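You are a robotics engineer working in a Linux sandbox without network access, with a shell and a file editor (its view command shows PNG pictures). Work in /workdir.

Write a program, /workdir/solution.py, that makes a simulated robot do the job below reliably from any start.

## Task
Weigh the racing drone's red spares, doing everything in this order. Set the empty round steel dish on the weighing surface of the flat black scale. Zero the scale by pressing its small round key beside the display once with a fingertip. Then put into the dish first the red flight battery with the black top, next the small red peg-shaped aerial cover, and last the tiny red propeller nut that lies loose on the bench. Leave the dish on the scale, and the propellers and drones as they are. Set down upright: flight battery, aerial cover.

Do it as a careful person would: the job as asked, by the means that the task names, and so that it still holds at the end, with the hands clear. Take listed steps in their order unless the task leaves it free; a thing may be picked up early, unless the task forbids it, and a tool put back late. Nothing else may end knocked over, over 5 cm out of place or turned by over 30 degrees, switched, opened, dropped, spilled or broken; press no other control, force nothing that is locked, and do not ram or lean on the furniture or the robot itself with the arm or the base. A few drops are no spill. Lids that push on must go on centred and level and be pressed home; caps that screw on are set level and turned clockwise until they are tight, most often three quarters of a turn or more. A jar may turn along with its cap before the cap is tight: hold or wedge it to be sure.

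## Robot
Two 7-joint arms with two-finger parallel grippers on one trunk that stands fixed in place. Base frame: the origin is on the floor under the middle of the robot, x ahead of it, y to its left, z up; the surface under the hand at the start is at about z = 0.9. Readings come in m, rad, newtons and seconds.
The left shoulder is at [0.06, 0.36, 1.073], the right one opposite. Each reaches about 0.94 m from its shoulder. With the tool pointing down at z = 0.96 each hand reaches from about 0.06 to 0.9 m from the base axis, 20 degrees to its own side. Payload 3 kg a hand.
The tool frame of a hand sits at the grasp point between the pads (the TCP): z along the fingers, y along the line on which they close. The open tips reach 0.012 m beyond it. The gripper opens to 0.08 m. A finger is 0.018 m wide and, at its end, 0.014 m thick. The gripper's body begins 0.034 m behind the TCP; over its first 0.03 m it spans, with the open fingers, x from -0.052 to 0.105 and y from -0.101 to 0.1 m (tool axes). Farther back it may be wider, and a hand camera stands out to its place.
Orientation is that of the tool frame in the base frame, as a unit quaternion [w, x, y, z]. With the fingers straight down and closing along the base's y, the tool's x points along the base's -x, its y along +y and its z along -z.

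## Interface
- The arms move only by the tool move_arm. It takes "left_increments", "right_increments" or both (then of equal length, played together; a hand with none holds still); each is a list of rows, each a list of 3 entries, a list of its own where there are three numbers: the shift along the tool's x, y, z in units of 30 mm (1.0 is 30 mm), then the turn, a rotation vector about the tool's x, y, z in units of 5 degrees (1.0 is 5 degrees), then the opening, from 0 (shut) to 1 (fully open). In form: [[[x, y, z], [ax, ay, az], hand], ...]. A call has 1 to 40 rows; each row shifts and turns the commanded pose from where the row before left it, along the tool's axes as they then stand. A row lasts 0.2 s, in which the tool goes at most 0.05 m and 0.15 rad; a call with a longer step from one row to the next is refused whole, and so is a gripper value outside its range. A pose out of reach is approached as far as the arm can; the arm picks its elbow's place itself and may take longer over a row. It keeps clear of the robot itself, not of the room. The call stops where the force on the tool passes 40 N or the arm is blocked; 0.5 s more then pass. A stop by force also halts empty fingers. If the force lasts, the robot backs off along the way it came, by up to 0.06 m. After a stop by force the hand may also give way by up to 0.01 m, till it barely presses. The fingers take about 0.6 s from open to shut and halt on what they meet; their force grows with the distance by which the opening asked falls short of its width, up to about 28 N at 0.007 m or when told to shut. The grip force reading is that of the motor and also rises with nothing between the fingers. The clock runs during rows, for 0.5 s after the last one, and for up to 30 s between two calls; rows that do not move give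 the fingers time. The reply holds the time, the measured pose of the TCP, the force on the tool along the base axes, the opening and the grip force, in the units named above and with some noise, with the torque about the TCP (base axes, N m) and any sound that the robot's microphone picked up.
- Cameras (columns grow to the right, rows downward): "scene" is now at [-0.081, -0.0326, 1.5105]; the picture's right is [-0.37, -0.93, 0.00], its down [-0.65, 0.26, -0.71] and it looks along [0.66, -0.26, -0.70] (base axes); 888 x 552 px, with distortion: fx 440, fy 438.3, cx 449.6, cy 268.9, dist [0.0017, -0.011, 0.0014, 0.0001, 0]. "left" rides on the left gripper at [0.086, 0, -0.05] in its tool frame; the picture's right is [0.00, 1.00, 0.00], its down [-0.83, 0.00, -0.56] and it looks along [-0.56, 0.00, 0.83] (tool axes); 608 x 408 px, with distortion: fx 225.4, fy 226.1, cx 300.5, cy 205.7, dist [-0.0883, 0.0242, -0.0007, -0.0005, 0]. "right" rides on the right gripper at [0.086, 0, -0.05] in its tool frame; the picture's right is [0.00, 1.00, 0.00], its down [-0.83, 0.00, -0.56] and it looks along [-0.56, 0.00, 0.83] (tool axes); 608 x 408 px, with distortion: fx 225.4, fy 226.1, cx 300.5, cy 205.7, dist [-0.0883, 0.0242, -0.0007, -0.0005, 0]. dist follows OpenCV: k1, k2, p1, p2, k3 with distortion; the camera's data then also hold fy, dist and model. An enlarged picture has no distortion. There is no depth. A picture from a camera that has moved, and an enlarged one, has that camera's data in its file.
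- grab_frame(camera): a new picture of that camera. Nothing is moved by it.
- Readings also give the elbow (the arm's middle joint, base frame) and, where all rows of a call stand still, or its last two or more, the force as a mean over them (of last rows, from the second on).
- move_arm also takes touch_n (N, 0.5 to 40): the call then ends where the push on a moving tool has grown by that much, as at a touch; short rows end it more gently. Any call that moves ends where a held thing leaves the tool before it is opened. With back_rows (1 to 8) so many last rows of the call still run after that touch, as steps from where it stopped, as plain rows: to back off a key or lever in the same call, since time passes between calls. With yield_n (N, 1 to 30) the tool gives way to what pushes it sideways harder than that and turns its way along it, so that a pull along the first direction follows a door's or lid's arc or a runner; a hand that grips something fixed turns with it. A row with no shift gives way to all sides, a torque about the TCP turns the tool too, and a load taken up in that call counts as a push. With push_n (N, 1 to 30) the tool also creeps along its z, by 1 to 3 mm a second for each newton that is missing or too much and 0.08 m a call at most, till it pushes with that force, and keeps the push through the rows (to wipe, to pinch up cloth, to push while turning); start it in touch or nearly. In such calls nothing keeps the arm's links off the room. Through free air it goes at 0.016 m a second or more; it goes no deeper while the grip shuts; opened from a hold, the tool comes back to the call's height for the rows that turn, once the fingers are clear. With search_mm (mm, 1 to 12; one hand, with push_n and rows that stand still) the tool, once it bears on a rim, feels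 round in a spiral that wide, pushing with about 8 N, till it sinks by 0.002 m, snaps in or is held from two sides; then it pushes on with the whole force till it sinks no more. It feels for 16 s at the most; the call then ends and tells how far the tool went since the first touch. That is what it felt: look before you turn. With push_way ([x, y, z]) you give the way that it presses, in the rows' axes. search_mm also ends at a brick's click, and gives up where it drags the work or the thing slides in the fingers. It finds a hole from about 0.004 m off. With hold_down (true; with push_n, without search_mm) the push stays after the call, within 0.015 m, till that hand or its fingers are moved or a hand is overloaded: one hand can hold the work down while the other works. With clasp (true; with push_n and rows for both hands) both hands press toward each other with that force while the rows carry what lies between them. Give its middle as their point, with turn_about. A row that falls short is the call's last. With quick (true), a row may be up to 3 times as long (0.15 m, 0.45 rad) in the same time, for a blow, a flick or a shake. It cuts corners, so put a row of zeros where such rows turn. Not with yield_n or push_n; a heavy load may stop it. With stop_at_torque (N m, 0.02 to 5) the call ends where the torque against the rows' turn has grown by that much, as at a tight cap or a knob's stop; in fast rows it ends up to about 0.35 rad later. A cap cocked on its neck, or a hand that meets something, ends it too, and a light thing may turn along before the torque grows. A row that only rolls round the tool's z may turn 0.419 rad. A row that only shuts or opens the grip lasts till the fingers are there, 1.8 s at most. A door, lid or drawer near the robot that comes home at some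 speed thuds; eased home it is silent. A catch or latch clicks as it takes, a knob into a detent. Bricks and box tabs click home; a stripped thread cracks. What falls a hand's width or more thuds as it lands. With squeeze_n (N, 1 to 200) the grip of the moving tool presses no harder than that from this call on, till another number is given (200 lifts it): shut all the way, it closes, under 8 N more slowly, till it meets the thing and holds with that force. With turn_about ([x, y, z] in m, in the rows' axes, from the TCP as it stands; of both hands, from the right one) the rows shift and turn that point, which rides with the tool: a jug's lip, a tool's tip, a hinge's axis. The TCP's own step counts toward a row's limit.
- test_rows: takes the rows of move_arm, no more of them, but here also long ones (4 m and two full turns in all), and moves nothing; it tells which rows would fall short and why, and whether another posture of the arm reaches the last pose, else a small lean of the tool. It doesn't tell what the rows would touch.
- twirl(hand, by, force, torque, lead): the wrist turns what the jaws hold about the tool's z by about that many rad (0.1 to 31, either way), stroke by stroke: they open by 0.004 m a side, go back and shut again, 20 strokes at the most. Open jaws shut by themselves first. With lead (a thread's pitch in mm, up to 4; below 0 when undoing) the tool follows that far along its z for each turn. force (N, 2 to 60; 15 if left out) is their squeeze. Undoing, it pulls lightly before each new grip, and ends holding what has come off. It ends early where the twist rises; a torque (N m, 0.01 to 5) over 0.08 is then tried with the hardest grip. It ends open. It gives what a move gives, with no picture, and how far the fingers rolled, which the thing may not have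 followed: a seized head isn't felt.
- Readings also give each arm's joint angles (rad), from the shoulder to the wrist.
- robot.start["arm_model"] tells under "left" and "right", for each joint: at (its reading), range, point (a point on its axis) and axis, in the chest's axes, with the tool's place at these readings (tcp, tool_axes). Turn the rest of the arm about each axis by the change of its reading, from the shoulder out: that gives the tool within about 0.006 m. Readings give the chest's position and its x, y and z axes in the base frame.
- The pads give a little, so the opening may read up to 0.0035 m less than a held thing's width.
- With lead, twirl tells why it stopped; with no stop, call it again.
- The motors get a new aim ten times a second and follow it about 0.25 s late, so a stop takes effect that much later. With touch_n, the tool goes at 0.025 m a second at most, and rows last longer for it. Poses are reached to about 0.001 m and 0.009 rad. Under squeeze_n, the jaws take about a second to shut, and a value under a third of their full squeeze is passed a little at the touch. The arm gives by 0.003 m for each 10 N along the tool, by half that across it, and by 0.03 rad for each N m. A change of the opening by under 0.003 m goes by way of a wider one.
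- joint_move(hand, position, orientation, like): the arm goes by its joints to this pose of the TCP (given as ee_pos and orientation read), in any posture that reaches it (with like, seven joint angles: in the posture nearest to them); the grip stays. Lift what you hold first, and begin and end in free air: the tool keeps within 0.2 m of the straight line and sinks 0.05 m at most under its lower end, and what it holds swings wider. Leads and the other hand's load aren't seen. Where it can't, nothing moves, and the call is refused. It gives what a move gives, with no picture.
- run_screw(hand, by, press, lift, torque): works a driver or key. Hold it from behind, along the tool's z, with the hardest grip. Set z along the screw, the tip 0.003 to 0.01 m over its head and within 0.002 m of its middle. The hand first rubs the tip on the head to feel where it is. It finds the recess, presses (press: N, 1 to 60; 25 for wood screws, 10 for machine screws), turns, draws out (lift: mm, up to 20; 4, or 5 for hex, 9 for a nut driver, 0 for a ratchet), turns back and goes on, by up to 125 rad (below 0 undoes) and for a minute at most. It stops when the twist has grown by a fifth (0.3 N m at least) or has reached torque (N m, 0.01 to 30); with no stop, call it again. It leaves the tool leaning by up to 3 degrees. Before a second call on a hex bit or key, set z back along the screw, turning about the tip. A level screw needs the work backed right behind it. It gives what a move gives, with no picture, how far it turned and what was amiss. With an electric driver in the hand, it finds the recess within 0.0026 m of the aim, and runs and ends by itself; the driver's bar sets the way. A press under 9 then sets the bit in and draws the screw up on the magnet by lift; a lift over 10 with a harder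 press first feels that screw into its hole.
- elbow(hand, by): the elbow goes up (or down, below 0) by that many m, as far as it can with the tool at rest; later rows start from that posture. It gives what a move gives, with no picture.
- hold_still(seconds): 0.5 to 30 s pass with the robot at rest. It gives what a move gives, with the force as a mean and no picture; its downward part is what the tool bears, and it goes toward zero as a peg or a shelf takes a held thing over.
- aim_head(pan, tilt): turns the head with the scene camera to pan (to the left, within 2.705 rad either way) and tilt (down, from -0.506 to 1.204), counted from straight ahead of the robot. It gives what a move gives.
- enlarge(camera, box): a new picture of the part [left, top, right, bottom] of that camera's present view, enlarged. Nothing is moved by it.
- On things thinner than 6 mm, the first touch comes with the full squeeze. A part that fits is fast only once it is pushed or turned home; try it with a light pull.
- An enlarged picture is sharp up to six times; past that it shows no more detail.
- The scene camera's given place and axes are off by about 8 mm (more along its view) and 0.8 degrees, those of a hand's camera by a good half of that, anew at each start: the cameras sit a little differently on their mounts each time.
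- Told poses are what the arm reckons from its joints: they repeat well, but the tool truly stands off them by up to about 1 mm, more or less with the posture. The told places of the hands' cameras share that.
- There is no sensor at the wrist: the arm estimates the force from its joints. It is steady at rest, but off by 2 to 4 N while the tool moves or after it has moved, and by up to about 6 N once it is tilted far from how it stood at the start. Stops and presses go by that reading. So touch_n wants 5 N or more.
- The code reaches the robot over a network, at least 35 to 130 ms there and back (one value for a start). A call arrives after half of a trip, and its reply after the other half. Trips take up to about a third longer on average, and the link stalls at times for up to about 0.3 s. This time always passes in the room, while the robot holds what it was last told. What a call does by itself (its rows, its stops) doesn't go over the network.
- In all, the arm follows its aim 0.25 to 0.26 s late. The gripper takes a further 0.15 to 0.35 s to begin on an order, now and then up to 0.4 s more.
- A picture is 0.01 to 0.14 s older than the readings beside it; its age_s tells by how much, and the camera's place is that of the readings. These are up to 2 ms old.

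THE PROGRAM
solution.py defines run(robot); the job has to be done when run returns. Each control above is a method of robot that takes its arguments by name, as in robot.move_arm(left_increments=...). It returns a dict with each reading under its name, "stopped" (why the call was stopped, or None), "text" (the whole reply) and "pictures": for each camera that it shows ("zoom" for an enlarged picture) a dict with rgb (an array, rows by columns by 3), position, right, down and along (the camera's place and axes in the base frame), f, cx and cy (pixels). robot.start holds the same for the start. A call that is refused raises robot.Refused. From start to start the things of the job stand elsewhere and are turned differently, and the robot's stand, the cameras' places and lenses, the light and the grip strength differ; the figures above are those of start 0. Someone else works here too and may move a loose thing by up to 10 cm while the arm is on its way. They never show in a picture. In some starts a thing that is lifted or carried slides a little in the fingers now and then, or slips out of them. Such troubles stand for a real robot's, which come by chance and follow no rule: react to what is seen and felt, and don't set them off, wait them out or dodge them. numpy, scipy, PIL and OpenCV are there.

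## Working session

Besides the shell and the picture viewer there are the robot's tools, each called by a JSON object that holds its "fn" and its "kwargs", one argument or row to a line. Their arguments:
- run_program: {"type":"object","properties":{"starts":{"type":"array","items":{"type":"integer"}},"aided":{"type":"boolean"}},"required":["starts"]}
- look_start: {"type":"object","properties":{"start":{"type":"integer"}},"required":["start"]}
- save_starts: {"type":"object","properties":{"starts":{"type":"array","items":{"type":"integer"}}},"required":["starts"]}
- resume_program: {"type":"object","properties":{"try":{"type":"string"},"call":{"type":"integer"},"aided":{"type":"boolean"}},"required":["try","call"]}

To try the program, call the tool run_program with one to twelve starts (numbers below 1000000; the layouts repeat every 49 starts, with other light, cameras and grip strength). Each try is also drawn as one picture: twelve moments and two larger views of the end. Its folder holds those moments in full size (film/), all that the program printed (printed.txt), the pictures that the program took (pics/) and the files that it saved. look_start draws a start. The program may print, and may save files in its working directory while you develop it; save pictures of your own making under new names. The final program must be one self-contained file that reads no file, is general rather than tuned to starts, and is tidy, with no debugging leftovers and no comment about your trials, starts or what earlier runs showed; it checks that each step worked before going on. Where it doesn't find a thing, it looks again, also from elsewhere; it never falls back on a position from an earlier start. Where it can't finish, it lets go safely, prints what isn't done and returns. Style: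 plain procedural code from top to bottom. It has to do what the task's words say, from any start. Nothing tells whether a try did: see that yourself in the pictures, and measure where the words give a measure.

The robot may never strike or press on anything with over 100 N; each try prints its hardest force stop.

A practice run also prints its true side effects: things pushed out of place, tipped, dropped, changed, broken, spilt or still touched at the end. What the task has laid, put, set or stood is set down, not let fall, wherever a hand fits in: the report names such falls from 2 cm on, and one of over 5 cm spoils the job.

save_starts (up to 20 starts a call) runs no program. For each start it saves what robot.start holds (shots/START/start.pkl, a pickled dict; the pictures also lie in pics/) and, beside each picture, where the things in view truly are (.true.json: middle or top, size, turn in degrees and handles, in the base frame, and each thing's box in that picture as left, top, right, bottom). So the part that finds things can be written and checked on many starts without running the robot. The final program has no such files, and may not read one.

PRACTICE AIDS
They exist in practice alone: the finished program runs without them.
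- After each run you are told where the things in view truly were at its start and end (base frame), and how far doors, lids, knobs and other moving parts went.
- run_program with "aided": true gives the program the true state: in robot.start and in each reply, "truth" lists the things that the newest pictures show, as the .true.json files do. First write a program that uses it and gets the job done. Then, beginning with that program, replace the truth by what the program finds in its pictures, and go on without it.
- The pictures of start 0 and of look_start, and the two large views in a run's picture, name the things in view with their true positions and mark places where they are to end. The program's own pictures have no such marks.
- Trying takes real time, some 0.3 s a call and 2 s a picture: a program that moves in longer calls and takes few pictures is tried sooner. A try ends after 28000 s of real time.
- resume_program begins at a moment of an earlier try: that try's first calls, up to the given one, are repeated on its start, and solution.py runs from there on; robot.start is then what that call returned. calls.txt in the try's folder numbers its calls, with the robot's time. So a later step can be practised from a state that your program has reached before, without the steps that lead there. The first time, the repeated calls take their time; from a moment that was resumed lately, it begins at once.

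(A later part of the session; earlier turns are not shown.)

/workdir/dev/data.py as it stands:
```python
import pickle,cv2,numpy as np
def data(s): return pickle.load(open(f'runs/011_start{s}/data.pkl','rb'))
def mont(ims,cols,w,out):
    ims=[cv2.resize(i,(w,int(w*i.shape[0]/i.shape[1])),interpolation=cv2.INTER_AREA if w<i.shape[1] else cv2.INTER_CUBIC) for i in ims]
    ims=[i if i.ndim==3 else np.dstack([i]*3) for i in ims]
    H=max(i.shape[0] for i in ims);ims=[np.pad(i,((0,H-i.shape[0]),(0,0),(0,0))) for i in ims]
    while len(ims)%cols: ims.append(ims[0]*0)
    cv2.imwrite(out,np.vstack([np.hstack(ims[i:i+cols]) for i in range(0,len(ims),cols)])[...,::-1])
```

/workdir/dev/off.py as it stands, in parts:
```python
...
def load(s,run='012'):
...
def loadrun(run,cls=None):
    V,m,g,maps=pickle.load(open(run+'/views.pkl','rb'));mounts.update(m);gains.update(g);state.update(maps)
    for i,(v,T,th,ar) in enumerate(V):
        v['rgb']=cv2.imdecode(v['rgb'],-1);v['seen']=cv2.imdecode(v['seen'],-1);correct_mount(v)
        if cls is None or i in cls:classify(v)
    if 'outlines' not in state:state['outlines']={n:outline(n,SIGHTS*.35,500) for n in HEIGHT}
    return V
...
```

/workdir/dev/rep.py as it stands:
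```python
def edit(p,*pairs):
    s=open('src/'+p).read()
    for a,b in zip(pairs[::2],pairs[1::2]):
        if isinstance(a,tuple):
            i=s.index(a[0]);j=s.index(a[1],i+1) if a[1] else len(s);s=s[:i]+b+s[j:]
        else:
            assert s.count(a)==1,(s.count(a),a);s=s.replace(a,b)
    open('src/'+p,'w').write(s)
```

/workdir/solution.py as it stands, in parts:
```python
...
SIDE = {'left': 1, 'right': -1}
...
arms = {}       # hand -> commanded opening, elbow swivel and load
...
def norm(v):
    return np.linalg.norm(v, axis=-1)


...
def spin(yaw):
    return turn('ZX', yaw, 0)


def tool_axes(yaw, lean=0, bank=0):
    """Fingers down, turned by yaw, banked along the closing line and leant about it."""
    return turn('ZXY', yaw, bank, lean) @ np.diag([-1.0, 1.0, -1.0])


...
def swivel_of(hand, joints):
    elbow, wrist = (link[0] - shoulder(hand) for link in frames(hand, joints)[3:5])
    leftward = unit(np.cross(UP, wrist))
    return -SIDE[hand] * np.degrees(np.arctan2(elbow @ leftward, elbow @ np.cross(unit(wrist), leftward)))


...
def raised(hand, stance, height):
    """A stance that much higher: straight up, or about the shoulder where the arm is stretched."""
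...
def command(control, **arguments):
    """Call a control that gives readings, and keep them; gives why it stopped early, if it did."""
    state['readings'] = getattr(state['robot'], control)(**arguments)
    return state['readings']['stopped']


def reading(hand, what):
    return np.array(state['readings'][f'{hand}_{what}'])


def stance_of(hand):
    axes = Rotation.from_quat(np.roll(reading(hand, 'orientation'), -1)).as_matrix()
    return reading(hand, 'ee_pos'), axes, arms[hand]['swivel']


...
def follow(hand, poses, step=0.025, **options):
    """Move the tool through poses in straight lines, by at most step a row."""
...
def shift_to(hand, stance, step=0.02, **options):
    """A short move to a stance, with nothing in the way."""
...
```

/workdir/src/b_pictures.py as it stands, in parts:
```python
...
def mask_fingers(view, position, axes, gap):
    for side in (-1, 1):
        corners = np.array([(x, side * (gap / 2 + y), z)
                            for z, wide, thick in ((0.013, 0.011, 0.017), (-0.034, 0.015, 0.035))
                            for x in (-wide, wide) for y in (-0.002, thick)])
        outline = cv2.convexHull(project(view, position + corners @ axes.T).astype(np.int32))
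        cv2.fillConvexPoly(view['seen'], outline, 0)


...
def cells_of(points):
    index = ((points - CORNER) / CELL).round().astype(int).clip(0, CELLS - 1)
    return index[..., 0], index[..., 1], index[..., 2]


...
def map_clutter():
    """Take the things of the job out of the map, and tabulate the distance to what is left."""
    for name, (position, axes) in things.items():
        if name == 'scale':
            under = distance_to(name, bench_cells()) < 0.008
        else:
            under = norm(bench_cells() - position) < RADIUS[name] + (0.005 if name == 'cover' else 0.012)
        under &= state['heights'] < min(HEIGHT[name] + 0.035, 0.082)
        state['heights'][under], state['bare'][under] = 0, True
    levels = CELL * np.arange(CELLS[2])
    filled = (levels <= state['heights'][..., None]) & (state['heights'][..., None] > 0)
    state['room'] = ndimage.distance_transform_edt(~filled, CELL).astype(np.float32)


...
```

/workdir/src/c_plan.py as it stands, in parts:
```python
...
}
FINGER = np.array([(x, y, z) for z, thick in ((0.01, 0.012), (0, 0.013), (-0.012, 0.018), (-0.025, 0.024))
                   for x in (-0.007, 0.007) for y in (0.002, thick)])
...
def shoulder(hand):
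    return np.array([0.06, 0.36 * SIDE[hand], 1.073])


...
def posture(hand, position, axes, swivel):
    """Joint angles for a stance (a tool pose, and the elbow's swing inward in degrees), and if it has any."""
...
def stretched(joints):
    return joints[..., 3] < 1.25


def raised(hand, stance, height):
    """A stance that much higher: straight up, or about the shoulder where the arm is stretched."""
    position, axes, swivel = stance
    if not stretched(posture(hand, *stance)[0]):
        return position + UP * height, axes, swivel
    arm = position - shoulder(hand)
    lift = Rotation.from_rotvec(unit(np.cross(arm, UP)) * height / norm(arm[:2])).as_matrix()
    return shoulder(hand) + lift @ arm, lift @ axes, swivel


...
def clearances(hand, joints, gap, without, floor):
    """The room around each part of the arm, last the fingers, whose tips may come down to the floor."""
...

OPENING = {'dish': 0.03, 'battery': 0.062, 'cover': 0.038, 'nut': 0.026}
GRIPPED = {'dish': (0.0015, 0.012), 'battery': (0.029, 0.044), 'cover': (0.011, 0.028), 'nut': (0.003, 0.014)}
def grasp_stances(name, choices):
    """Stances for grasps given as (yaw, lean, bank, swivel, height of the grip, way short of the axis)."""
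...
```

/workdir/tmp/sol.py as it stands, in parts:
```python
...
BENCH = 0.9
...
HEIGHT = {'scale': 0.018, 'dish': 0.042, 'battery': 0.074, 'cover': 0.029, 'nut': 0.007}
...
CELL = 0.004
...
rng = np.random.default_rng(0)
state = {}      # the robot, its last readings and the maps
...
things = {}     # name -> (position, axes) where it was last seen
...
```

View /workdir/tmp/a.png

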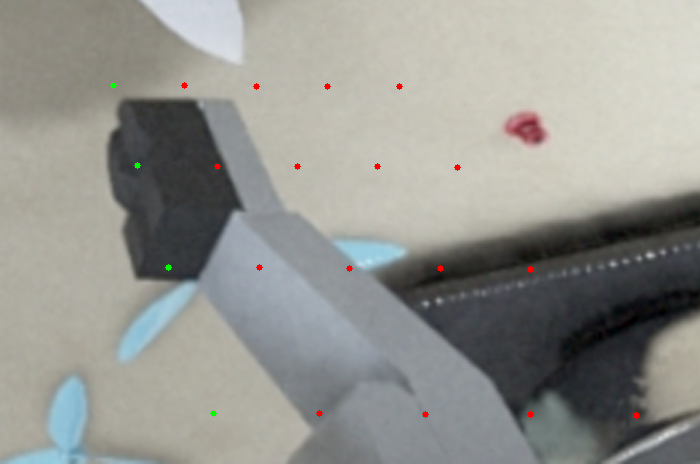

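{"fn": "resume_program", "kwargs": {
  "try": "runs/014_start12",
  "call": 143,
  "aided": true
}}

```text
start 12: the program ran to its end; ended at 527 s after 223 calls; force stops 0; side effects: none; picture: runs/016_start12/film.png
truly, at the start (base frame, m): steel parts dish middle [0.47, -0.22, 0.921], turned -90.0 degrees; kitchen scale pan top [0.432, 0.06, 0.918], turned 90.0 degrees; kitchen scale tare button middle [0.524, 0.109, 0.919], slid to -0.0 (shut 0.0, open 0.002); flight battery middle [0.598, -0.185, 0.939], turned -156.0 degrees; dish top [0.47, -0.22, 0.914], turned -90.0 degrees; aerial cover middle [0.927, 0.024, 0.914], turned -90.0 degrees; propeller nut middle [0.477, -0.076, 0.903], turned -90.0 degrees; propeller nut middle [0.389, -0.342, 0.993], turned -90.0 degrees; propeller nut middle [0.521, 0.202, 1.072], turned -90.0 degrees; large anticlockwise propeller middle [0.372, -0.353, 0.986], turned -150.0 degrees; propeller nut middle [0.599, -0.325, 0.993], turned -90.0 degrees; large clockwise propeller middle [0.617, -0.333, 0.986], turned -22.0 degrees; survey drone front right motor middle [0.389, -0.342, 0.976], turned to 0.0 degrees (shut 0.0, open 360.0); research drone rear right motor middle [0.521, 0.202, 1.054], turned to -0.0 degrees (shut 0.0, open 360.0); survey drone front left motor middle [0.599, -0.325, 0.976], turned to 0.0 degrees (shut 0.0, open 360.0); survey drone middle [0.511, -0.478, 1.004], turned -90.0 degrees
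truly, at the end (base frame, m): steel parts dish middle [0.47, -0.22, 0.921], turned -90.0 degrees; kitchen scale pan top [0.432, 0.06, 0.918], turned 90.0 degrees; flight battery middle [0.609, -0.306, 0.939], turned 168.0 degrees; dish top [0.47, -0.22, 0.914], turned -90.0 degrees; aerial cover middle [0.721, -0.305, 0.914], turned -161.0 degrees; propeller nut middle [0.477, -0.076, 0.903], turned -90.0 degrees; survey drone front left motor middle [0.603, -0.338, 0.976], turned to 0.5 degrees (shut 0.0, open 360.0); large clockwise propeller middle [0.621, -0.347, 0.986], turned -25.0 degrees; propeller nut middle [0.603, -0.338, 0.993], turned -93.0 degrees; propeller nut middle [0.742, -0.16, 0.936], turned -95.0 degrees; far racing drone front right motor middle [0.742, -0.16, 0.919], turned to -5.6 degrees (shut 0.0, open 360.0); propeller nut middle [0.918, -0.206, 0.936], turned -89.0 degrees; far racing drone rear right motor middle [0.918, -0.206, 0.919], turned to -0.0 degrees (shut 0.0, open 360.0); racing drone middle [0.847, -0.093, 0.936], turned -89.0 degrees; medium clockwise propeller middle [0.606, -0.034, 0.904], turned 44.0 degrees; survey drone middle [0.507, -0.486, 1.004], turned -93.0 degrees
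truly, parts that move: kitchen scale tare button slides from 0 (shut) to 2 (open) mm: -0 at the start, -0 to -0 on the way, -0 at the end; survey drone front right motor turns from 0 (shut) to 360 (open) degrees: 0 at the start, 0 to 0 on the way, 0 at the end; research drone rear right motor turns from 0 (shut) to 360 (open) degrees: -0 at the start, -0 to -0 on the way, -0 at the end; survey drone front left motor turns from 0 (shut) to 360 (open) degrees: 0 at the start, 0 to 0.5 on the way, 0.5 at the end; research drone front left motor turns from 0 (shut) to 360 (open) degrees: -0 at the start, -0 to -0 on the way, -0 at the end; research drone front right motor turns from 0 (shut) to 360 (open) degrees: -0 at the start, -0 to -0 on the way, -0 at the end; research drone rear left motor turns from 0 (shut) to 360 (open) degrees: -0 at the start, -0 to -0 on the way, -0 at the end; second research drone front right motor turns from 0 (shut) to 360 (open) degrees: -0 at the start, -0 to -0 on the way, -0 at the end
102.22733959842792 [ 0.691 -0.083  0.914]
0 0.921 21.0/20.6 d0/-1 t0 | 21.6/21.0 d0/-1 t0 | 21.0/21.0 d-1/1 t1 | 20.6/20.6 d-0/-1 t1
0 0.926 19.5/18.9 d0/0 t0 | 18.9/18.3 d-1/-1 t1 | 18.5/18.5 d0/-2 t1 | 18.1/18.1 d-1/-2 t0
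0.004 0.921 21.8/21.2 d0/0 t0 | 21.8/21.2 d-0/0 t0 | 21.2/21.2 d0/1 t0 | 21.0/21.0 d0/-1 t0
0.004 0.926 19.7/18.9 d0/-1 t0 | 19.5/18.9 d0/0 t0 | 19.3/19.3 d1/1 t0 | 19.3/19.3 d1/1 t1
0.007 0.921 21.8/21.0 d0/-1 t1 | 21.4/20.8 d0/-1 t0 | 21.2/21.2 d-1/0 t0 | 21.0/21.0 d1/1 t1
0.007 0.926 20.4/19.3 d0/-1 t1 | 0.0/0.0 d16/16 t0 | 0.0/0.0 d85/85 t0 | 0.0/0.0 d0/91 t0
0.009 0.921 20.4/0.0 d0/17 t0 | 0.0/0.0 d15/15 t0 | 0.0/0.0 d0/0 t0 | 0.0/0.0 d0/0 t0
0.009 0.926 0.0/0.0 d0/0 t0 | 0.0/0.0 d0/0 t0 | 0.0/0.0 d0/0 t0 | 0.0/0.0 d0/0 t0
0.011 0.921 0.0/0.0 d0/0 t0 | 0.0/0.0 d0/0 t0 | 0.0/0.0 d0/0 t0 | 0.0/0.0 d0/0 t0
0.011 0.926 0.2/0.2 d0/0 t0 | 0.0/0.0 d0/0 t0 | 0.0/0.0 d0/0 t0 | 0.0/0.0 d0/0 t0
```

```bash
cd /workdir && cat > tmp/e.py <<'E'
import sys;sys.path.insert(0,'dev')
from rep import edit
edit('c_plan.py',('FINGER = ','COMFORT'),'''FINGER = np.array([(x, y, z) for x in (-0.008, 0.008) for z, inner, outer in (
    (0.011, 0.001, 0.014), (-0.004, 0.001, 0.016), (-0.012, 0.001, 0.024), (-0.021, 0.008, 0.033), (-0.03, 0.008, 0.04))
    for y in (inner, (inner + outer) / 2, outer)])
''',"'battery': 0.062","'battery': 0.054")
edit('b_pictures.py',"(-0.034, 0.015, 0.035)","(-0.034, 0.015, 0.045)",
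("        under &= state['heights']","    levels = CELL"),'''        low = under & (state['heights'] < min(HEIGHT[name] + 0.035, 0.082))
        state['heights'][low], state['bare'][low] = 0, True
        patches = ndimage.label(state['heights'], np.ones((3, 3)))[0]
        state['heights'][~np.isin(patches, patches[~under])] = 0    # what is higher stays only if it reaches over from outside
''')
E
python tmp/e.py; cat > dev/v2.py <<'E'
from off import *
for r in('014','015'):
    V=loadrun('runs/%s_start12'%r,[]);i,j,_=cells_of(np.array([.788,.02,.9]));print((state['heights'][i-4:i+5,j-4:j+5]*1000).astype(int).max(0))
things.update(V[30][2]);map_clutter()
low,high=np.array([(135,185),(40,72),(-15,20),(60,100),(.02,.026),(0.005,.005)]).T
C=[];
for k in range(10):
    c=rng.uniform(low,high,(40000,6));p,a,s=grasp_stances('cover',c);q,ok=posture('left',p,a,s);c,q=c[ok],q[ok]
    sh=clearances('left',q,.036,'cover',BENCH)*1000
    C.append(np.c_[c[:,:4],c[:,4:]*1000,q[:,3],q[:,6],sh[:,:3].min(1),sh[:,3:6].min(1),sh[:,6:]])
C=np.vstack(C);np.set_printoptions(precision=1);out=[]
for sg in(-1,1):
  for hm in(7,4,2,0,-2,-4):
    m=(C[:,10]>hm)&(C[:,11]>2)&(C[:,9]>8)&(C[:,7]*sg>0)
    if m.any():c=C[m][C[m,8].argmax()];print(hm,c);out.append(c[:6].round(1).tolist())
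print(out,things['cover'][0])
E
python dev/v2.py
```

```text
[16 28 28 32 36 32 12  8  0]
[20 20 28 36 36 32 12  8  0]
7 [163.   52.8  11.6  84.4  25.9   5.    0.6  -3.5   7.1  31.7   7.    6. ]
4 [161.8  55.   11.8  83.2  25.4   5.    0.7  -3.6   8.6  26.5   5.6   6. ]
2 [161.4  54.8  16.5  84.6  24.8   5.    0.7  -3.6   9.1  30.2   3.9   6. ]
0 [161.4  54.8  16.5  84.6  24.8   5.    0.7  -3.6   9.1  30.2   3.9   6. ]
-2 [163.3  54.4  19.4  84.2  25.6   5.    0.7  -3.5   9.7  30.5  -0.8   5.7]
-4 [163.3  54.4  19.4  84.2  25.6   5.    0.7  -3.5   9.7  30.5  -0.8   5.7]
7 [139.9  57.3  -7.7  83.4  25.8   5.    0.7   2.    6.8  26.7   7.1   3.7]
4 [139.5  59.8  -7.   86.1  25.7   5.    0.7   2.    9.6  24.3   4.4   4. ]
2 [141.1  62.1  -2.6  83.2  25.9   5.    0.7   2.   10.5  26.    2.4   5.2]
0 [142.3  63.9  -0.8  81.8  25.3   5.    0.7   1.9  11.2  22.3   0.2   5. ]
-2 [141.7  65.3  -2.6  80.1  25.9   5.    0.7   1.9  11.7  20.5  -1.1   5.1]
-4 [140.6  66.6  -4.9  79.8  25.4   5.    0.7   1.8  11.8  16.5  -3.6   4.2]
[[163.0, 52.8, 11.6, 84.4, 25.9, 5.0], [161.8, 55.0, 11.8, 83.2, 25.4, 5.0], [161.4, 54.8, 16.5, 84.6, 24.8, 5.0], [161.4, 54.8, 16.5, 84.6, 24.8, 5.0], [163.3, 54.4, 19.4, 84.2, 25.6, 5.0], [163.3, 54.4, 19.4, 84.2, 25.6, 5.0], [139.9, 57.3, -7.7, 83.4, 25.8, 5.0], [139.5, 59.8, -7.0, 86.1, 25.7, 5.0], [141.1, 62.1, -2.6, 83.2, 25.9, 5.0], [142.3, 63.9, -0.8, 81.8, 25.3, 5.0], [141.7, 65.3, -2.6, 80.1, 25.9, 5.0], [140.6, 66.6, -4.9, 79.8, 25.4, 5.0]] [0.9 0.  0.9]
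```

```bash
cd /workdir && cat src/[a-d]_*.py > solution.py; cat >> solution.py <<'E'
def run(robot):
    state.update(robot=robot, readings=robot.start); h='left'
    arms.update({hand: {'gap': 0.038, 'swivel': 82.0, 'drift': 0.0, 'load': None, 'parked': True} for hand in SIDE})
    command('aim_head',pan=.2,tilt=.75);last={};Q=[]
    for short in (.007,.005,.004,.003,.002,.001,0):
        st=(np.array([.927,.024,.926])+spin(163)@[short,0,0],tool_axes(163,52.8,11.6),84.)
        shift_to(h,raised(h,st,.04));shift_to(h,st,.005);q=reading(h,'joint angles');Q.append(q.tolist())
        o=[short,np.round(stance_of(h)[0]-st[0],4).tolist(),round(swivel_of(h,q)),reading(h,'wrist_force').tolist()]
        for t in robot.grab_frame(camera='scene')['truth']:
            if 'motor' in t['name'] or 'cover' in t['name']:
                x=str({k:v for k,v in t.items() if k in('centre','opening','joint','state') or 'turn' in k})
                if last.setdefault(t['name'],x)!=x:o+=[t['name'],x];last[t['name']]=x
        print(*o)
    np.save('q.npy',Q)
    shift_to(h,raised(h,st,.08))
E
```

```text
(no output)
```

{"fn": "resume_program", "kwargs": {
  "try": "runs/015_start12",
  "call": 103,
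  "aided": true
}}

```text
start 12: the program ran to its end; ended at 179 s after 35 calls; force stops 0; side effects: quad m2 nut was pushed out of place; picture: runs/017_start12/film.png
truly, at the start (base frame, m): steel parts dish middle [0.47, -0.22, 0.921], turned -90.0 degrees; kitchen scale pan top [0.432, 0.06, 0.918], turned 90.0 degrees; kitchen scale tare button middle [0.524, 0.109, 0.919], slid to -0.0 (shut 0.0, open 0.002); flight battery middle [0.598, -0.185, 0.939], turned -156.0 degrees; dish top [0.47, -0.22, 0.914], turned -90.0 degrees; aerial cover middle [0.927, 0.024, 0.914], turned -90.0 degrees; propeller nut middle [0.477, -0.076, 0.903], turned -90.0 degrees; propeller nut middle [0.389, -0.342, 0.993], turned -90.0 degrees; propeller nut middle [0.521, 0.202, 1.072], turned -90.0 degrees; large anticlockwise propeller middle [0.372, -0.353, 0.986], turned -150.0 degrees; propeller nut middle [0.599, -0.325, 0.993], turned -90.0 degrees; large clockwise propeller middle [0.617, -0.333, 0.986], turned -22.0 degrees; survey drone front right motor middle [0.389, -0.342, 0.976], turned to 0.0 degrees (shut 0.0, open 360.0); research drone rear right motor middle [0.521, 0.202, 1.054], turned to -0.0 degrees (shut 0.0, open 360.0); survey drone front left motor middle [0.599, -0.325, 0.976], turned to 0.0 degrees (shut 0.0, open 360.0); survey drone middle [0.511, -0.478, 1.004], turned -90.0 degrees
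truly, at the end (base frame, m): steel parts dish middle [0.47, -0.22, 0.921], turned -90.0 degrees; kitchen scale pan top [0.432, 0.06, 0.918], turned 90.0 degrees; kitchen scale tare button middle [0.524, 0.109, 0.919], slid to -0.0 (shut 0.0, open 0.002); flight battery middle [0.598, -0.185, 0.939], turned -156.0 degrees; dish top [0.47, -0.22, 0.914], turned -90.0 degrees; aerial cover middle [0.927, 0.024, 0.914], turned -90.0 degrees; propeller nut middle [0.477, -0.076, 0.903], turned -90.0 degrees; far racing drone rear left motor middle [0.951, -0.02, 0.919], turned to -0.0 degrees (shut 0.0, open 360.0); old battery middle [0.995, -0.002, 0.914], turned -90.0 degrees; small clockwise propeller middle [0.891, 0.046, 0.904], turned 65.0 degrees; small anticlockwise propeller middle [0.841, 0.088, 0.904], turned -97.0 degrees; racing drone middle [0.844, -0.094, 0.936], turned -90.0 degrees; far racing drone front left motor middle [0.788, 0.02, 0.919], turned to -0.0 degrees (shut 0.0, open 360.0); medium anticlockwise propeller middle [0.782, 0.134, 0.904], turned -68.0 degrees; far racing drone rear right motor middle [0.913, -0.208, 0.919], turned to -0.0 degrees (shut 0.0, open 360.0); medium anticlockwise propeller middle [0.683, 0.064, 0.904], turned -105.0 degrees
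truly, parts that move: kitchen scale tare button slides from 0 (shut) to 2 (open) mm: -0 at the start, -0 to -0 on the way, -0 at the end; survey drone front right motor turns from 0 (shut) to 360 (open) degrees: 0 at the start, 0 to 0 on the way, 0 at the end; research drone rear right motor turns from 0 (shut) to 360 (open) degrees: -0 at the start, -0 to -0 on the way, -0 at the end; survey drone front left motor turns from 0 (shut) to 360 (open) degrees: 0 at the start, 0 to 0 on the way, 0 at the end; research drone front left motor turns from 0 (shut) to 360 (open) degrees: -0 at the start, -0 to -0 on the way, -0 at the end; research drone front right motor turns from 0 (shut) to 360 (open) degrees: -0 at the start, -0 to -0 on the way, -0 at the end; research drone rear left motor turns from 0 (shut) to 360 (open) degrees: -0 at the start, -0 to -0 on the way, -0 at the end; second research drone front right motor turns from 0 (shut) to 360 (open) degrees: -0 at the start, -0 to -0 on the way, -0 at the end
0.007 [0.0001, 0.0001, 0.0003] 82 [2.4, -1.1, -0.2]
0.005 [-0.0, 0.0006, 0.0003] 90 [1.2, 1.2, 0.0]
0.004 [-0.0002, -0.0025, 0.0017] 81 [1.9, -0.2, -0.3]
0.003 [0.0007, 0.0004, 0.001] 84 [1.6, -0.2, 0.1]
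0.002 [0.0, 0.0008, -0.0003] 82 [1.6, -0.2, -0.1]
0.001 [0.0028, -0.0017, 0.0203] -97 [1.5, -1.7, 0.2]
0 [-0.0009, -0.0004, 0.0] -81 [1.5, 0.2, -0.2]
```

```bash
cd /workdir && python -c "
import numpy as np;print(np.load('runs/017_start12/q.npy'))"; cat > tmp/e.py <<'E'
import sys;sys.path.insert(0,'dev')
from rep import edit
edit('c_plan.py',"straight up, or about the shoulder where the arm is stretched.","straight up, or where the arm is stretched, about the shoulder and a little back.",
"shoulder(hand) + lift @ arm, lift","shoulder(hand) + lift @ arm * (1 - 0.12 * min(height, 0.15)), lift")
E
python tmp/e.py; cat src/[a-d]_*.py > solution.py; cat >> solution.py <<'E'
def run(robot):
    state.update(robot=robot, readings=robot.start); h='left'
    arms.update({hand: {'gap': 0.038, 'swivel': 82.0, 'drift': 0.0, 'load': None, 'parked': True} for hand in SIDE})
    for short in (.006,.004,.002):
        st=(np.array([.927,.024,.926])+spin(163)@[short,0,0],tool_axes(163,52.8,11.6),83.)
        shift_to(h,raised(h,st,.082));o=[short]
        for z in (.082,.032,0,.02,.05):
            g=raised(h,st,z);s=follow(h,[g[:2]],.005,touch_n=9);q=reading(h,'joint angles')
            o+=['|',np.round(1000*(stance_of(h)[0]-g[0])).astype(int),round(swivel_of(h,q)),q[3],round(posture(h,*g)[0][3],3),(s or '')[:60]]
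        print(*o)
E
```

```text
[[ 0.777  1.627 -1.398  0.658  1.972  0.567 -3.52 ]
 [ 0.763  1.682 -1.536  0.634  2.077  0.599 -3.478]
 [ 0.726  1.632 -1.381  0.574  1.913  0.546 -3.477]
 [ 0.716  1.653 -1.44   0.557  1.943  0.56  -3.442]
 [ 0.698  1.644 -1.398  0.532  1.911  0.545 -3.445]
 [ 0.611  1.644 -1.428  0.387  1.833  0.532 -3.341]
 [ 0.574  1.723 -1.698  0.33   2.058  0.56  -3.279]]
```

{"fn": "resume_program", "kwargs": {
  "try": "runs/015_start12",
  "call": 103,
  "aided": true
}}

```text
start 12: the program ran to its end; ended at 177 s after 18 calls; force stops 0; side effects: quad m2 nut was pushed out of place; picture: runs/018_start12/film.png
truly, at the start (base frame, m): steel parts dish middle [0.47, -0.22, 0.921], turned -90.0 degrees; kitchen scale pan top [0.432, 0.06, 0.918], turned 90.0 degrees; kitchen scale tare button middle [0.524, 0.109, 0.919], slid to -0.0 (shut 0.0, open 0.002); flight battery middle [0.598, -0.185, 0.939], turned -156.0 degrees; dish top [0.47, -0.22, 0.914], turned -90.0 degrees; aerial cover middle [0.927, 0.024, 0.914], turned -90.0 degrees; propeller nut middle [0.477, -0.076, 0.903], turned -90.0 degrees; propeller nut middle [0.389, -0.342, 0.993], turned -90.0 degrees; propeller nut middle [0.521, 0.202, 1.072], turned -90.0 degrees; large anticlockwise propeller middle [0.372, -0.353, 0.986], turned -150.0 degrees; propeller nut middle [0.599, -0.325, 0.993], turned -90.0 degrees; large clockwise propeller middle [0.617, -0.333, 0.986], turned -22.0 degrees; survey drone front right motor middle [0.389, -0.342, 0.976], turned to 0.0 degrees (shut 0.0, open 360.0); research drone rear right motor middle [0.521, 0.202, 1.054], turned to -0.0 degrees (shut 0.0, open 360.0); survey drone front left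 motor middle [0.599, -0.325, 0.976], turned to 0.0 degrees (shut 0.0, open 360.0); survey drone middle [0.511, -0.478, 1.004], turned -90.0 degrees
truly, at the end (base frame, m): steel parts dish middle [0.47, -0.22, 0.921], turned -90.0 degrees; kitchen scale pan top [0.432, 0.06, 0.918], turned 90.0 degrees; flight battery middle [0.598, -0.185, 0.939], turned -156.0 degrees; dish top [0.47, -0.22, 0.914], turned -90.0 degrees; aerial cover middle [0.927, 0.024, 0.914], turned -90.0 degrees; propeller nut middle [0.477, -0.076, 0.903], turned -90.0 degrees; propeller nut middle [0.951, -0.02, 0.936], turned -90.0 degrees; far racing drone rear left motor middle [0.951, -0.02, 0.919], turned to -0.0 degrees (shut 0.0, open 360.0); small clockwise propeller middle [0.891, 0.046, 0.904], turned 65.0 degrees; old battery middle [0.995, -0.002, 0.914], turned -90.0 degrees; small anticlockwise propeller middle [0.841, 0.088, 0.904], turned -97.0 degrees; far racing drone front left motor middle [0.788, 0.02, 0.919], turned to -0.0 degrees (shut 0.0, open 360.0); racing drone middle [0.844, -0.094, 0.936], turned -90.0 degrees; propeller nut middle [0.913, -0.208, 0.936], turned -90.0 degrees; far racing drone rear right motor middle [0.913, -0.208, 0.919], turned to -0.0 degrees (shut 0.0, open 360.0); far racing drone front right motor middle [0.737, -0.159, 0.919], turned to -0.0 degrees (shut 0.0, open 360.0)
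truly, parts that move: kitchen scale tare button slides from 0 (shut) to 2 (open) mm: -0 at the start, -0 to -0 on the way, -0 at the end; survey drone front right motor turns from 0 (shut) to 360 (open) degrees: 0 at the start, 0 to 0 on the way, 0 at the end; research drone rear right motor turns from 0 (shut) to 360 (open) degrees: -0 at the start, -0 to -0 on the way, -0 at the end; survey drone front left motor turns from 0 (shut) to 360 (open) degrees: 0 at the start, 0 to 0 on the way, 0 at the end; far racing drone rear left motor turns from 0 (shut) to 360 (open) degrees: -0 at the start, -0 to -0 on the way, -0 at the end; far racing drone front left motor turns from 0 (shut) to 360 (open) degrees: -0 at the start, -0 to -0 on the way, -0 at the end; far racing drone rear right motor turns from 0 (shut) to 360 (open) degrees: -0 at the start, -0 to -0 on the way, -0 at the end; far racing drone front right motor turns from 0 (shut) to 360 (open) degrees: -0 at the start, -0 to -0 on the way, -0 at the end
0.006 | [-1  0  0] 77 0.792 0.792  | [0 0 0] 77 0.695 0.707  | [ 0 -3  1] 78 0.625 0.638  | [ 0  2 -2] 76 0.682 0.683  | [0 1 0] 75 0.724 0.74 
0.004 | [ 0  0 -1] 83 0.766 0.765  | [0 0 0] 83 0.67 0.672  | [1 1 0] 83 0.592 0.589  | [ 0 -1  1] 82 0.625 0.644  | [0 0 0] 80 0.707 0.708 
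0.002 | [ 0 -1  2] 79 0.726 0.735  | [-1  0  0] 79 0.635 0.63  | [0 0 0] 81 0.497 0.521  | [-1  0  0] 78 0.604 0.597  | [0 0 0] 77 0.656 0.673
```

```bash
cd /workdir && cat > dev/v2.py <<'E'
from off import *
V=loadrun('runs/015_start12',[]);things.update(V[30][2]);map_clutter()
print((clearances('left',np.load(sys.argv[1]),.036,'cover',BENCH)*1000).round())
E
python dev/v2.py runs/017_start12/q.npy; cat src/[a-d]_*.py > solution.py; cat >> solution.py <<'E'
def run(robot):
    state.update(robot=robot, readings=robot.start); h='left'
    arms.update({hand: {'gap': 0.038, 'swivel': 82.0, 'drift': 0.0, 'load': None, 'parked': True} for hand in SIDE})
    follow('right',[(np.array([.55,-.2,1.35]),tool_axes(100)),(np.array([.52,.08,1.33]),tool_axes(130))]);Q=[];last=None
    for short in (.008,.006,.005,.004,.003,.002):
        st=(np.array([.927,.024,.926])+spin(163)@[short,0,0],tool_axes(163,52.8,11.6),83.)
        shift_to(h,raised(h,st,.082));o=[short]
        for z in (.082,.032,0):
            g=raised(h,st,z);s=follow(h,[g[:2]],.005,touch_n=9);q=reading(h,'joint angles')
            x=[(t['centre'],t['tilt']) for t in robot.grab_frame(camera='right')['truth'] if 'nut' in t['name'] and norm(np.subtract(t['centre'][:2],[.35,.283]))<.12]
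            o+=['|',round(swivel_of(h,q)),q[3],x if x!=last else ''];last=x
        Q.append(q);print(*o)
    np.save('q.npy',Q)
E
```

```text
[[ 77.  12.  10.  37.  33.  42.   7.   7.]
 [ 75.   2.   6.  33.  31.  41.   8.   6.]
 [ 69.  -3.  -6.  28.  31.  41.   9.   7.]
 [ 67.  -8.  -9.  25.  31.  41.   9.   6.]
 [ 64. -13. -14.  21.  29.  40.   8.   6.]
 [ 52. -37. -37.   2.  40.  58.  20.  22.]
 [ 49. -55. -42.  -8.  22.  40.   7.   6.]]
```

{"fn": "resume_program", "kwargs": {
  "try": "runs/015_start12",
  "call": 103,
  "aided": true
}}

```text
start 12: the program ran to its end; ended at 199 s after 48 calls; force stops 0; side effects: quad m2 nut was pushed out of place; quad m2 is still touched; picture: runs/019_start12/film.png
truly, at the start (base frame, m): steel parts dish middle [0.47, -0.22, 0.921], turned -90.0 degrees; kitchen scale pan top [0.432, 0.06, 0.918], turned 90.0 degrees; kitchen scale tare button middle [0.524, 0.109, 0.919], slid to -0.0 (shut 0.0, open 0.002); flight battery middle [0.598, -0.185, 0.939], turned -156.0 degrees; dish top [0.47, -0.22, 0.914], turned -90.0 degrees; aerial cover middle [0.927, 0.024, 0.914], turned -90.0 degrees; propeller nut middle [0.477, -0.076, 0.903], turned -90.0 degrees; propeller nut middle [0.389, -0.342, 0.993], turned -90.0 degrees; propeller nut middle [0.521, 0.202, 1.072], turned -90.0 degrees; large anticlockwise propeller middle [0.372, -0.353, 0.986], turned -150.0 degrees; propeller nut middle [0.599, -0.325, 0.993], turned -90.0 degrees; large clockwise propeller middle [0.617, -0.333, 0.986], turned -22.0 degrees; survey drone front right motor middle [0.389, -0.342, 0.976], turned to 0.0 degrees (shut 0.0, open 360.0); research drone rear right motor middle [0.521, 0.202, 1.054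], turned to -0.0 degrees (shut 0.0, open 360.0); survey drone front left motor middle [0.599, -0.325, 0.976], turned to 0.0 degrees (shut 0.0, open 360.0); survey drone middle [0.511, -0.478, 1.004], turned -90.0 degrees
truly, at the end (base frame, m): steel parts dish middle [0.47, -0.22, 0.921], turned -90.0 degrees; kitchen scale pan top [0.432, 0.06, 0.918], turned 90.0 degrees; flight battery middle [0.598, -0.185, 0.939], turned -156.0 degrees; dish top [0.47, -0.22, 0.914], turned -90.0 degrees; aerial cover middle [0.927, 0.024, 0.914], turned -90.0 degrees; propeller nut middle [0.477, -0.076, 0.903], turned -90.0 degrees; small clockwise propeller middle [0.891, 0.046, 0.904], turned 65.0 degrees; far racing drone rear left motor middle [0.951, -0.02, 0.919], turned to -0.0 degrees (shut 0.0, open 360.0); propeller nut middle [0.951, -0.02, 0.936], turned -90.0 degrees; old battery middle [0.995, -0.002, 0.914], turned -90.0 degrees; small anticlockwise propeller middle [0.841, 0.088, 0.904], turned -97.0 degrees; racing drone middle [0.844, -0.094, 0.936], turned -90.0 degrees; medium anticlockwise propeller middle [0.782, 0.134, 0.904], turned -68.0 degrees; far racing drone rear right motor middle [0.913, -0.208, 0.919], turned to -0.0 degrees (shut 0.0, open 360.0); propeller nut middle [0.913, -0.208, 0.936], turned -90.0 degrees; medium anticlockwise propeller middle [0.683, 0.064, 0.904], turned -105.0 degrees
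truly, parts that move: kitchen scale tare button slides from 0 (shut) to 2 (open) mm: -0 at the start, -0 to -0 on the way, -0 at the end; survey drone front right motor turns from 0 (shut) to 360 (open) degrees: 0 at the start, 0 to 0 on the way, 0 at the end; research drone rear right motor turns from 0 (shut) to 360 (open) degrees: -0 at the start, -0 to -0 on the way, -0 at the end; survey drone front left motor turns from 0 (shut) to 360 (open) degrees: 0 at the start, 0 to 0 on the way, 0 at the end; far racing drone rear left motor turns from 0 (shut) to 360 (open) degrees: -0 at the start, -0 to -0 on the way, -0 at the end; far racing drone front left motor turns from 0 (shut) to 360 (open) degrees: -0 at the start, -0 to -0 on the way, -0 at the end; far racing drone rear right motor turns from 0 (shut) to 360 (open) degrees: -0 at the start, -0 to -0 on the way, -0 at the end; far racing drone front right motor turns from 0 (shut) to 360 (open) degrees: -0 at the start, -0 to -0 on the way, -0 at the end
0.008 | 76 0.81 [] | 76 0.728  | 76 0.665 
0.006 | 87 0.792  | 86 0.714  | 87 0.644 
0.005 | 82 0.778  | 82 0.696  | 83 0.609 
0.004 | 85 0.77  | 85 0.675  | 85 0.592 
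0.003 | 80 0.745  | 80 0.656  | 81 0.553 
0.002 | 83 0.737  | 83 0.642  | 84 0.517
```

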